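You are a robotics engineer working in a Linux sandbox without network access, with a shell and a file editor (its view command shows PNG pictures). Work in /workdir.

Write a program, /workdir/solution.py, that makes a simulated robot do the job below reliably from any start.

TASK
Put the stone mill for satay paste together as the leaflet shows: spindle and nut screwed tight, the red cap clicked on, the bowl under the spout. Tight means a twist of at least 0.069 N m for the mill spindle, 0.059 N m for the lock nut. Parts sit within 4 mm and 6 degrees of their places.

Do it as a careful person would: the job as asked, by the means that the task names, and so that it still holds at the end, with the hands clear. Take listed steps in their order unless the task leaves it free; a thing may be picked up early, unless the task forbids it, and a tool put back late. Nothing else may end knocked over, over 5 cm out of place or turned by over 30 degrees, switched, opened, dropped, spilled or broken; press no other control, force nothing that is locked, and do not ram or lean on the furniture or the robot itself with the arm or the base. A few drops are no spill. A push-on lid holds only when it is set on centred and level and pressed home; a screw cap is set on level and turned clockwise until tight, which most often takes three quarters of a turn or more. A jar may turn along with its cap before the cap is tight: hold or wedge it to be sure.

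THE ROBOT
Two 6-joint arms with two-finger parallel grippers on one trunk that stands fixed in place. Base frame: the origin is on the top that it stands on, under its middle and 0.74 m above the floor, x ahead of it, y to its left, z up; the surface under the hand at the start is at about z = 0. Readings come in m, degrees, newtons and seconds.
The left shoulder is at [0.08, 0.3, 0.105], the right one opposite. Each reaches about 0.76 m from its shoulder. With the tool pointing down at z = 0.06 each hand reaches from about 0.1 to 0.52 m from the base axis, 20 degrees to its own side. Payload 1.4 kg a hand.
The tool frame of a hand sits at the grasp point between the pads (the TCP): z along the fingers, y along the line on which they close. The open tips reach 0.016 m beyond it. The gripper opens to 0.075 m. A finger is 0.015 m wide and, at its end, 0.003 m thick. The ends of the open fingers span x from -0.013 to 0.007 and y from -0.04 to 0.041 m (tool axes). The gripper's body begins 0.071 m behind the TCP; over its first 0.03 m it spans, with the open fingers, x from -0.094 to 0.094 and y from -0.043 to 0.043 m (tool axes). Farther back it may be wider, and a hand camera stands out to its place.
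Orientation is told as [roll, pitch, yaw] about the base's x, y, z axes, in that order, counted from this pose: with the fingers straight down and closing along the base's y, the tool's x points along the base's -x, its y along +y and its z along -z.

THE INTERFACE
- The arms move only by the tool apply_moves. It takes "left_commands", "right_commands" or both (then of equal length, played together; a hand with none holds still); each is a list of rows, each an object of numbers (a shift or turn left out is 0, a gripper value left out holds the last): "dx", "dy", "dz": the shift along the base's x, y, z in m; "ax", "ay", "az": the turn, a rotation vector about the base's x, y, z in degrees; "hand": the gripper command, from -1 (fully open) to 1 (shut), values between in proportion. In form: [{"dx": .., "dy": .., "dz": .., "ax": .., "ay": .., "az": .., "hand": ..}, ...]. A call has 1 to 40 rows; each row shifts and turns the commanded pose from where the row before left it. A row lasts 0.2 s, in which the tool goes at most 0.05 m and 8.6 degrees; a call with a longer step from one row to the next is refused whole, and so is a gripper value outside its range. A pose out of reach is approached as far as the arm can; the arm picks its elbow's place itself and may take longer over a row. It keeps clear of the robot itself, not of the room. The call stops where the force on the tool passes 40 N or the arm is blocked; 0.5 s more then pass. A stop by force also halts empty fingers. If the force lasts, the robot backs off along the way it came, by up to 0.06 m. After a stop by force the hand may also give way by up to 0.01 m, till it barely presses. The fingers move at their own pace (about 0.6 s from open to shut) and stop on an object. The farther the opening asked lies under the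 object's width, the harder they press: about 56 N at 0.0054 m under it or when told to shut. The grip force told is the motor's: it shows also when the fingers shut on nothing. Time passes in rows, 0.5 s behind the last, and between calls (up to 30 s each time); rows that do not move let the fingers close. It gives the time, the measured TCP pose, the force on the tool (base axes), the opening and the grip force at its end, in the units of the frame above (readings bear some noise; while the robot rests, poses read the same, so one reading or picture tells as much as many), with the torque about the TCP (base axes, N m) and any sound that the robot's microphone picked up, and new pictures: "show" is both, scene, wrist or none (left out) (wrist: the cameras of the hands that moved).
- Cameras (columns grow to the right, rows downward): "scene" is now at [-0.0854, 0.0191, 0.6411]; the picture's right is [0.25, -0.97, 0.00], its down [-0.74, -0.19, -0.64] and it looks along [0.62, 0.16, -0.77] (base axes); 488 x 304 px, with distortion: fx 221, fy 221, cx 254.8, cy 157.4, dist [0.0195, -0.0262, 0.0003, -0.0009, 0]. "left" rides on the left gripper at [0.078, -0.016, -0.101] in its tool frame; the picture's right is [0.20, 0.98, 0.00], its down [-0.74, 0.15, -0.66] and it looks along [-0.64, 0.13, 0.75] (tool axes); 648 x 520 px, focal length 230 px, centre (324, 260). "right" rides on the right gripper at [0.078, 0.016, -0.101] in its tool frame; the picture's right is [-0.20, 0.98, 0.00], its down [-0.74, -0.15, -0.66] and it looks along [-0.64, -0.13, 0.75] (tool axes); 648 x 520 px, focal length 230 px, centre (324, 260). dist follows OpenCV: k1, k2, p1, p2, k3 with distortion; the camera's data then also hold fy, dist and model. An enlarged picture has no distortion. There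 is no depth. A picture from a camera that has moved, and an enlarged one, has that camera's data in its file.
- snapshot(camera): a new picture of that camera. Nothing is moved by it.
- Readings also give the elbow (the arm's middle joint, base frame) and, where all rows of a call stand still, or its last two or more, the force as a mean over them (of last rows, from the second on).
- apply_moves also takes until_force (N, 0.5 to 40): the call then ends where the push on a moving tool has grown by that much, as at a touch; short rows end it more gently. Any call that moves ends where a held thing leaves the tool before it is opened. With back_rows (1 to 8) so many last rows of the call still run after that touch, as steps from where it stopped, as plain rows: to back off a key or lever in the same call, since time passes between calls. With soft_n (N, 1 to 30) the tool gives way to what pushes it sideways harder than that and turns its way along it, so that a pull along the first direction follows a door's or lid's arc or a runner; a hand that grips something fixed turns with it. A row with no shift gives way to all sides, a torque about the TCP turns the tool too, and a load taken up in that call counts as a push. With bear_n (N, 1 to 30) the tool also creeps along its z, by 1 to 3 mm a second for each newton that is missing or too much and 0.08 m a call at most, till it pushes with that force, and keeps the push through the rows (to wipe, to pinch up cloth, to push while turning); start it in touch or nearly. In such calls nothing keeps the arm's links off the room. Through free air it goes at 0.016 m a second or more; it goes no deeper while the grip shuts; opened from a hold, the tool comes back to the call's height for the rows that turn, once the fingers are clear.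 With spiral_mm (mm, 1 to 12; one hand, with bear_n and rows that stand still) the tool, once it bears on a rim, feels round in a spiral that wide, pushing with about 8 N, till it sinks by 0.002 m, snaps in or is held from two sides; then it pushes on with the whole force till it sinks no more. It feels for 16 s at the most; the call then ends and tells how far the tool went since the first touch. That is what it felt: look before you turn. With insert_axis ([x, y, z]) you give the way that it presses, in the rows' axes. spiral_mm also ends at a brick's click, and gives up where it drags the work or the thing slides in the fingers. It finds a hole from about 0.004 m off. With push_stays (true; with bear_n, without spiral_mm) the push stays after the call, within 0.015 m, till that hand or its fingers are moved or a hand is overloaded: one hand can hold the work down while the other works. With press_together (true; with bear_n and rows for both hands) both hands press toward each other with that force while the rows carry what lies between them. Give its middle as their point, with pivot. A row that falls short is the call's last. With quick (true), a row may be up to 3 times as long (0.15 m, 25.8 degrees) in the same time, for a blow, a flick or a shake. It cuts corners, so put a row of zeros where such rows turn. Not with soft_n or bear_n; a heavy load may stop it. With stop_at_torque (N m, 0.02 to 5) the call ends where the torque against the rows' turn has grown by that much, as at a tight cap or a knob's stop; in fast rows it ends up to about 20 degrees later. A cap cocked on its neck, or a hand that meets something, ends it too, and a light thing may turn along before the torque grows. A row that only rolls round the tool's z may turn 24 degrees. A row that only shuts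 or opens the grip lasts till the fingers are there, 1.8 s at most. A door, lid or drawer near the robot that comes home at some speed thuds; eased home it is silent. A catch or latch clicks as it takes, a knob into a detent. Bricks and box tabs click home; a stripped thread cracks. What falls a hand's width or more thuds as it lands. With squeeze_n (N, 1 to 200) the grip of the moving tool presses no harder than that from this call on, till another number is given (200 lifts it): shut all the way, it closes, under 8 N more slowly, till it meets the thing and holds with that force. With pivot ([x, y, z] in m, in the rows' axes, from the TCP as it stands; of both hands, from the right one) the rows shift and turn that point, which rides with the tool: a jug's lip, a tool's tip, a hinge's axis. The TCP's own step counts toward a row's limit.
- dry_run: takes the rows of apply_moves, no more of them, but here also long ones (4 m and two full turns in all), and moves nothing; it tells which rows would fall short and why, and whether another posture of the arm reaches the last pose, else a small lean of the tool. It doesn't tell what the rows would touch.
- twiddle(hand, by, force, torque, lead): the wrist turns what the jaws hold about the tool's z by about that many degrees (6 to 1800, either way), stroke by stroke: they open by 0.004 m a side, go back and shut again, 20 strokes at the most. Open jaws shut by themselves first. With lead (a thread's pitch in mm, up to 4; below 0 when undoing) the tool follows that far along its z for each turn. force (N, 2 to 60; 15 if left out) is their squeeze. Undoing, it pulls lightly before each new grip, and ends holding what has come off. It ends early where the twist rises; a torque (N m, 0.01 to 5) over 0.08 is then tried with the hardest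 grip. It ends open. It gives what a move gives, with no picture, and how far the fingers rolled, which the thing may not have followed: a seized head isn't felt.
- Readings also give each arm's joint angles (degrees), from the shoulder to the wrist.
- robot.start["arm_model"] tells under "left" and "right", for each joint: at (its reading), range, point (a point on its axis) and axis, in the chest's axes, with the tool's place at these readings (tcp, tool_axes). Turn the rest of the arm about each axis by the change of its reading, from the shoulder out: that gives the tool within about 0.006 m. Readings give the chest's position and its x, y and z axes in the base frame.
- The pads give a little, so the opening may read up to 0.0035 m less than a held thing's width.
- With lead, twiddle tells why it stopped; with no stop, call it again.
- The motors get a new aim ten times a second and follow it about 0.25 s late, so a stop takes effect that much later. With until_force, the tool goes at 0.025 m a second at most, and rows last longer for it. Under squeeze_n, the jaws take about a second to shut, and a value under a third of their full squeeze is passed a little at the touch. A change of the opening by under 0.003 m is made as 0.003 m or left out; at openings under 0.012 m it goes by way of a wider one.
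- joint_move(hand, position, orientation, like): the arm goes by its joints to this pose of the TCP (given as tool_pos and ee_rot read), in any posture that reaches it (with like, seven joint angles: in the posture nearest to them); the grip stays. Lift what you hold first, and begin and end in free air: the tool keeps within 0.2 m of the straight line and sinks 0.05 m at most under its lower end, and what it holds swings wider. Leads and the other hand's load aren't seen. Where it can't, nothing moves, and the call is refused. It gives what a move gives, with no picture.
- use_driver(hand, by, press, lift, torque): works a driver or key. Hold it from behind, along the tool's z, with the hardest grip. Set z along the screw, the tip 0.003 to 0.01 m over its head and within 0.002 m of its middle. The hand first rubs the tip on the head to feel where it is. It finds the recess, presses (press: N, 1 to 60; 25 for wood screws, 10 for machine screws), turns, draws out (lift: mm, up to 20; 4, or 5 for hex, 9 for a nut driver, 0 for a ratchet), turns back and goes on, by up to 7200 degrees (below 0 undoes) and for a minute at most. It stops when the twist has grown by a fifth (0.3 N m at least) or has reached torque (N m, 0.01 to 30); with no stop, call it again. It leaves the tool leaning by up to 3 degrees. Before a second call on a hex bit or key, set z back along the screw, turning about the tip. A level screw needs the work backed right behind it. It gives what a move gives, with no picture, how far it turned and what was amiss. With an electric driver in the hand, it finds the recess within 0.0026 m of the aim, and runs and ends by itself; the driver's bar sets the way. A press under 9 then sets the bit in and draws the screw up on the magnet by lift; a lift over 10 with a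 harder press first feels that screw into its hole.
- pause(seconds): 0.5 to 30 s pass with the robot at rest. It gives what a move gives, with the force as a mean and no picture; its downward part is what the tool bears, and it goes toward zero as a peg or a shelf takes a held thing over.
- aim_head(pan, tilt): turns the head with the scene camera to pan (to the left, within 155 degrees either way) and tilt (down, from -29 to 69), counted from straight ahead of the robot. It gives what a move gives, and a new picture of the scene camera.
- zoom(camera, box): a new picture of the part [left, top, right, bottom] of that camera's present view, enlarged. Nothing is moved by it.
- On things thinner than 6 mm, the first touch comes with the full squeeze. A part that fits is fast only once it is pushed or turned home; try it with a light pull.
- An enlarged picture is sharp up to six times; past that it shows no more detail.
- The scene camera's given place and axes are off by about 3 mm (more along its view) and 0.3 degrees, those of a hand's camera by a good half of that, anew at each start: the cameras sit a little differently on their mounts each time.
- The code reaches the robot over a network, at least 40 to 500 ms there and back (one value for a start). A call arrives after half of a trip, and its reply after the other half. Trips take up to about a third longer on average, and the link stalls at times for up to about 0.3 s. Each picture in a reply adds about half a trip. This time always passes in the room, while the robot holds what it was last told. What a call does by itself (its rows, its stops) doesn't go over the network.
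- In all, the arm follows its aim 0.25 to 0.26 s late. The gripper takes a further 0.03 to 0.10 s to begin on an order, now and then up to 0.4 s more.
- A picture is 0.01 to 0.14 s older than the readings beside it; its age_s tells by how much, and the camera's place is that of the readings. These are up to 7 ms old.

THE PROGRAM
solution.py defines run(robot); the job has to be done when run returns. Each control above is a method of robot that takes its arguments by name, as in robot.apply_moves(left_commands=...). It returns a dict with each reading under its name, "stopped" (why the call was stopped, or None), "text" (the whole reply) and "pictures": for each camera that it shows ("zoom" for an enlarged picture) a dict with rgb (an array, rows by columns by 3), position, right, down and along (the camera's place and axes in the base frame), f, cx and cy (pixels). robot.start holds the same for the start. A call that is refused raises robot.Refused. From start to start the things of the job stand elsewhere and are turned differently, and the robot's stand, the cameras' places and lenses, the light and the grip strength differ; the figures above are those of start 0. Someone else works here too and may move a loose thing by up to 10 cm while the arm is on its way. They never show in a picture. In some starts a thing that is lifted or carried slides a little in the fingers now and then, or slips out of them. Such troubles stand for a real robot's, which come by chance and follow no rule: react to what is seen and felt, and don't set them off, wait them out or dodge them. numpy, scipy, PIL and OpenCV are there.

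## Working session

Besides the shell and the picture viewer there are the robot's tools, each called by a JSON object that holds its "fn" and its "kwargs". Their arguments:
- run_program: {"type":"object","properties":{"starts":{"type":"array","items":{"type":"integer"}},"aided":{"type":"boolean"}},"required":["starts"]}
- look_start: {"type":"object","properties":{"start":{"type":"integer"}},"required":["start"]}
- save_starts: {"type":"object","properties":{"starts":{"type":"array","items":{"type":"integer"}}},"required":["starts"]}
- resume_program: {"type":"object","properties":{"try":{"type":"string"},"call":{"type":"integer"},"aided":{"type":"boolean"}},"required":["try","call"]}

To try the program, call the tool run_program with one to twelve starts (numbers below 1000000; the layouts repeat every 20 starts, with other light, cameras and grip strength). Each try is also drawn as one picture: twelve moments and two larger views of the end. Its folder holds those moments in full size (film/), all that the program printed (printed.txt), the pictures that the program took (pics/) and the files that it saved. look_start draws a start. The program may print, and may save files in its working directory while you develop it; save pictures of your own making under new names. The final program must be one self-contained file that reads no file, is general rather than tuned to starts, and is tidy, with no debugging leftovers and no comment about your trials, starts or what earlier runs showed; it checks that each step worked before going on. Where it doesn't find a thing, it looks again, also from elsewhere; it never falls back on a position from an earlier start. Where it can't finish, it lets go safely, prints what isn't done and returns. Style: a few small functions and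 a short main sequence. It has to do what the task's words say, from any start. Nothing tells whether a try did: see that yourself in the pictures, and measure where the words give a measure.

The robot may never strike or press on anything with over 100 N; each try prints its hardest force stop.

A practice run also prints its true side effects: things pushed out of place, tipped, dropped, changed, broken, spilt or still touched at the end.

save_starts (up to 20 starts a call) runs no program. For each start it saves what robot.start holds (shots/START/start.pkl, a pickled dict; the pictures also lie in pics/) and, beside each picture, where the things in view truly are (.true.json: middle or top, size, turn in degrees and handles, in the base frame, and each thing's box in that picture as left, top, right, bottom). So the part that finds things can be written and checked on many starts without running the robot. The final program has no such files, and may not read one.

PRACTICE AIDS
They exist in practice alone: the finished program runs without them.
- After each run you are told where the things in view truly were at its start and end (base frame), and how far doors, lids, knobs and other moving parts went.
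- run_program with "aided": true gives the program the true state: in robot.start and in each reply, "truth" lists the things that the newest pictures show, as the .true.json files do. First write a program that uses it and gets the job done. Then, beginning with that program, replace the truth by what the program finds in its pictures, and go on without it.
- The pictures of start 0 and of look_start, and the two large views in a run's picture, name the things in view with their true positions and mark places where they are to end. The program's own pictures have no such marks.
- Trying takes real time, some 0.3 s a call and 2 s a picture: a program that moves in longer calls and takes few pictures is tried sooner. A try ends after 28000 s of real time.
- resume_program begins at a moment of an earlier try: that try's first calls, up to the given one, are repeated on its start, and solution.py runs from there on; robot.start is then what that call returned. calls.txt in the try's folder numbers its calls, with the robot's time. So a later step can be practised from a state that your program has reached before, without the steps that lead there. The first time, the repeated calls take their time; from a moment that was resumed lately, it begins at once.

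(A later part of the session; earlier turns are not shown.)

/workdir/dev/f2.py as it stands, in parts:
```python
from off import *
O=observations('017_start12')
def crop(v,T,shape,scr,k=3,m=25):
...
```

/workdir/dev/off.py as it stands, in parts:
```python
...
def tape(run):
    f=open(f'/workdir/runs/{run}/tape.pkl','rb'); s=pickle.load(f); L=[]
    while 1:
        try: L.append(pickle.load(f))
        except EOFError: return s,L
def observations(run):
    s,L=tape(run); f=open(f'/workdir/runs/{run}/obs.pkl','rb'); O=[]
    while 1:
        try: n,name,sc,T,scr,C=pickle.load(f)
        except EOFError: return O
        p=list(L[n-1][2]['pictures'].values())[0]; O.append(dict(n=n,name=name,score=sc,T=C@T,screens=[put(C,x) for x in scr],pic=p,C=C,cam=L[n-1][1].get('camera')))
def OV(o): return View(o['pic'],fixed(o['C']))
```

View /tmp/a.png

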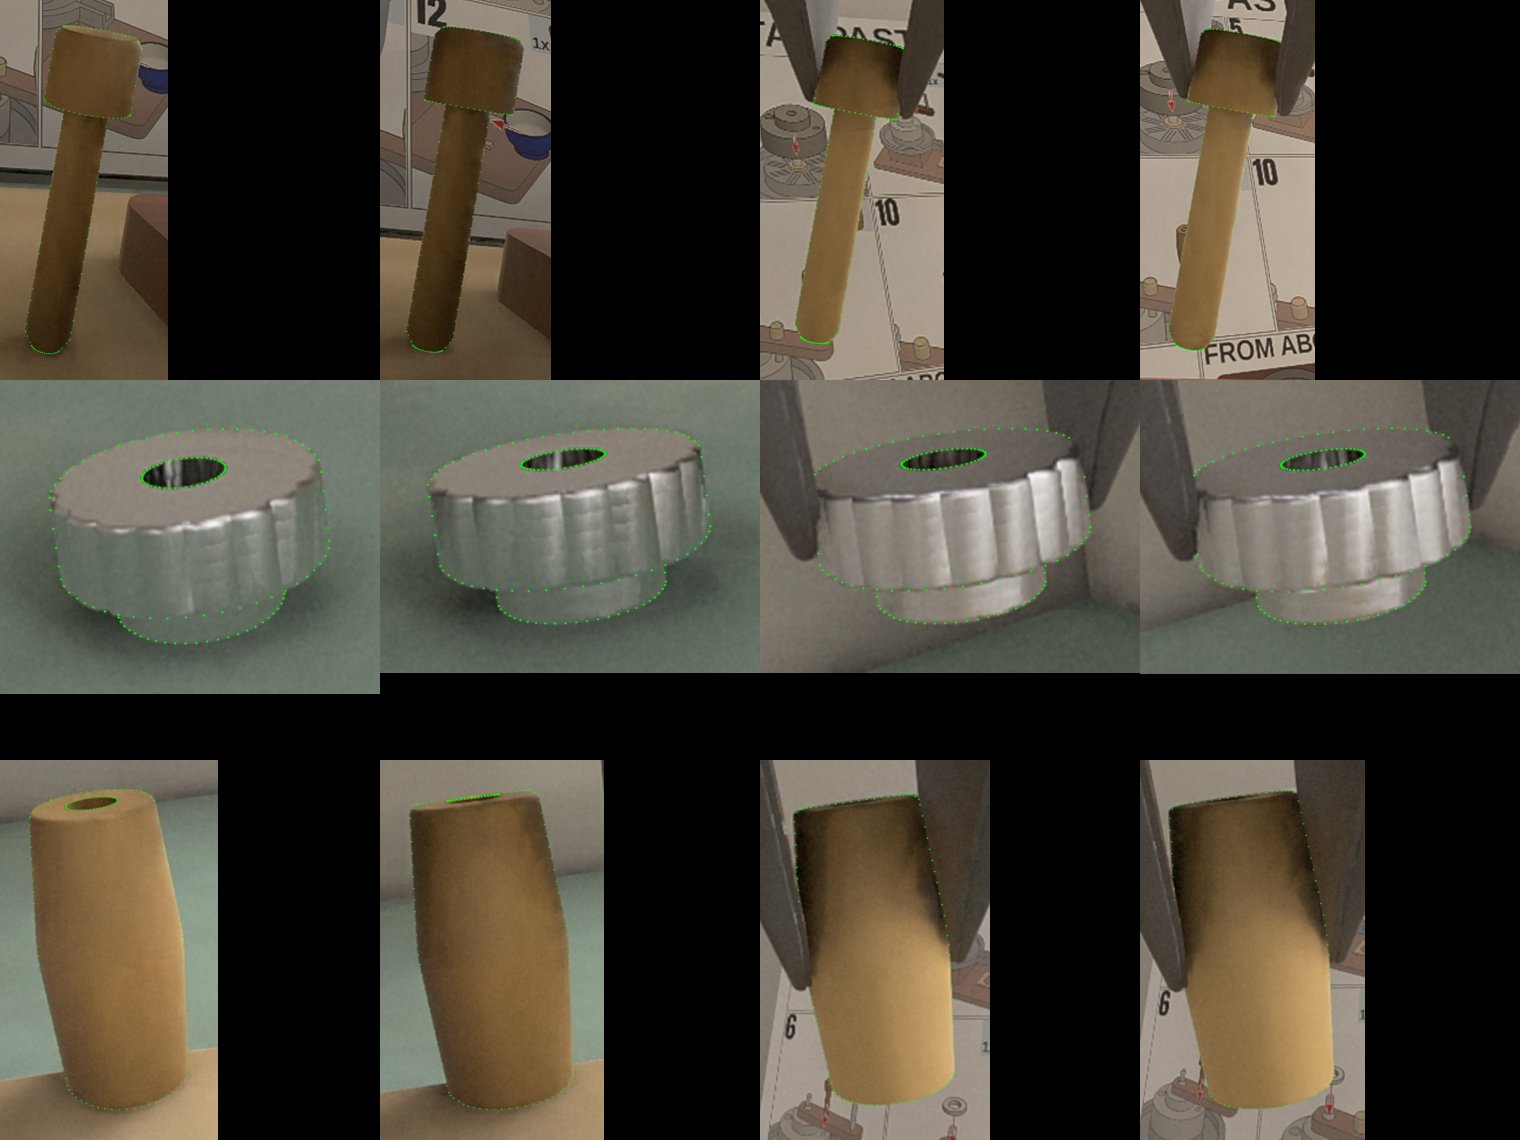

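```bash
cd /workdir && cp -r src /workdir/dev/src_v1 && grep -h "stopped" runs/01[2-7]_start12/log.txt | sed 's/.*\(stopped[^|]*\).*/\1/' | sed 's/[0-9.]\+/N/g' | sort | uniq -c | sort -rn | head; grep -h -i "sound\|click\|thud" runs/01[2-7]_start12/log.txt | cut -c1-300 | head -5; python3 - <<'E'
import sys; sys.path.insert(0,'dev')
from off import *
s,L=tape('017_start12')
for n,kw,r in L:
    if r.get('stopped'): print(n,repr(r['stopped']))
print(L[5][2].keys()); print([ (k,v) for k,v in L[300][2].items() if k not in('pictures','truth','text')])
E
```

```text
      6 stopped in row N (left hand): the torque grew by the amount asked; the commanded pose is now the measured one
      3 stopped in row N (right hand): the held thing left the tool; the commanded pose is now the measured one
      2 stopped in row N (right hand): the torque grew by the amount asked; the commanded pose is now the measured one
      1 stopped on its way")
      1 stopped on its way
      1 stopped in row N (right hand): the arm was blocked (hand on something outside); the commanded pose is now the measured one
586 1399s   mv r 1 [0. 0. 0.]  p [469.3  69.1 211. ] F [-1.4, -1.4, -2.8] Mz 0.04 o 36.0 0.1 heard: thud, thud
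apply_moves 'stopped in row 3 (right hand): the held thing left the tool; the commanded pose is now the measured one'
apply_moves 'stopped in row 4 (right hand): the held thing left the tool; the commanded pose is now the measured one'
apply_moves 'stopped in row 5 (right hand): the held thing left the tool; the commanded pose is now the measured one'
apply_moves 'stopped in row 4 (right hand): the torque grew by the amount asked; the commanded pose is now the measured one'
apply_moves 'stopped in row 3 (right hand): the torque grew by the amount asked; the commanded pose is now the measured one'
apply_moves 'stopped in row 21 (right hand): the arm was blocked (hand on something outside); the commanded pose is now the measured one'
dict_keys(['stopped', 'text', '3.04 times; it has an f, cx and cy of its own', 'truth', 'pictures'])
[('stopped', None), ('clock', 952.6), ('left_tool_pos', [0.4108, 0.3306, 0.3849]), ('left_ee_rot', [-1.3, -71.1, 6.2]), ('left_contact_force', [-0.4, -1.1, 0.8]), ('left_mean force', [0.24, -0.17, 0.01]), ('left_moment', [0.01, -0.02, 0.02]), ('left_opening', 0.0276), ('left_gripper_force', 0.0), ('left_joint angles', [-5.2, -18.6, 0.0, 86.1, 41.4, 89.6, 0.3]), ('left_elbow', [-0.004, 0.2941, 0.3549]), ('right_tool_pos', [0.4251, 0.0909, 0.2111]), ('right_ee_rot', [-7.0, -50.4, 105.9]), ('right_contact_force', [-5.0, -2.3, -5.2]), ('right_mean force', [-4.75, -1.26, -2.94]), ('right_moment', [0.47, -0.72, -0.02]), ('right_opening', 0.0384), ('right_gripper_force', 1.6), ('right_joint angles', [37.9, 49.4, 0.0, 21.8, 76.6, 48.4, -52.2]), ('right_elbow', [0.2341, -0.165, 0.277]), ("right joints allow a turn about the tool's z of", [0.0, -60.0]), ('chest position', [-0.0, -0.0, 0.1051]), ('chest axes', [[1.0, 0.0, 0.0], [0.0, 1.0, 0.0], [0.0, 0.0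, 1.0]]), ('head pan, tilt', [0.0, 54.9])]
```

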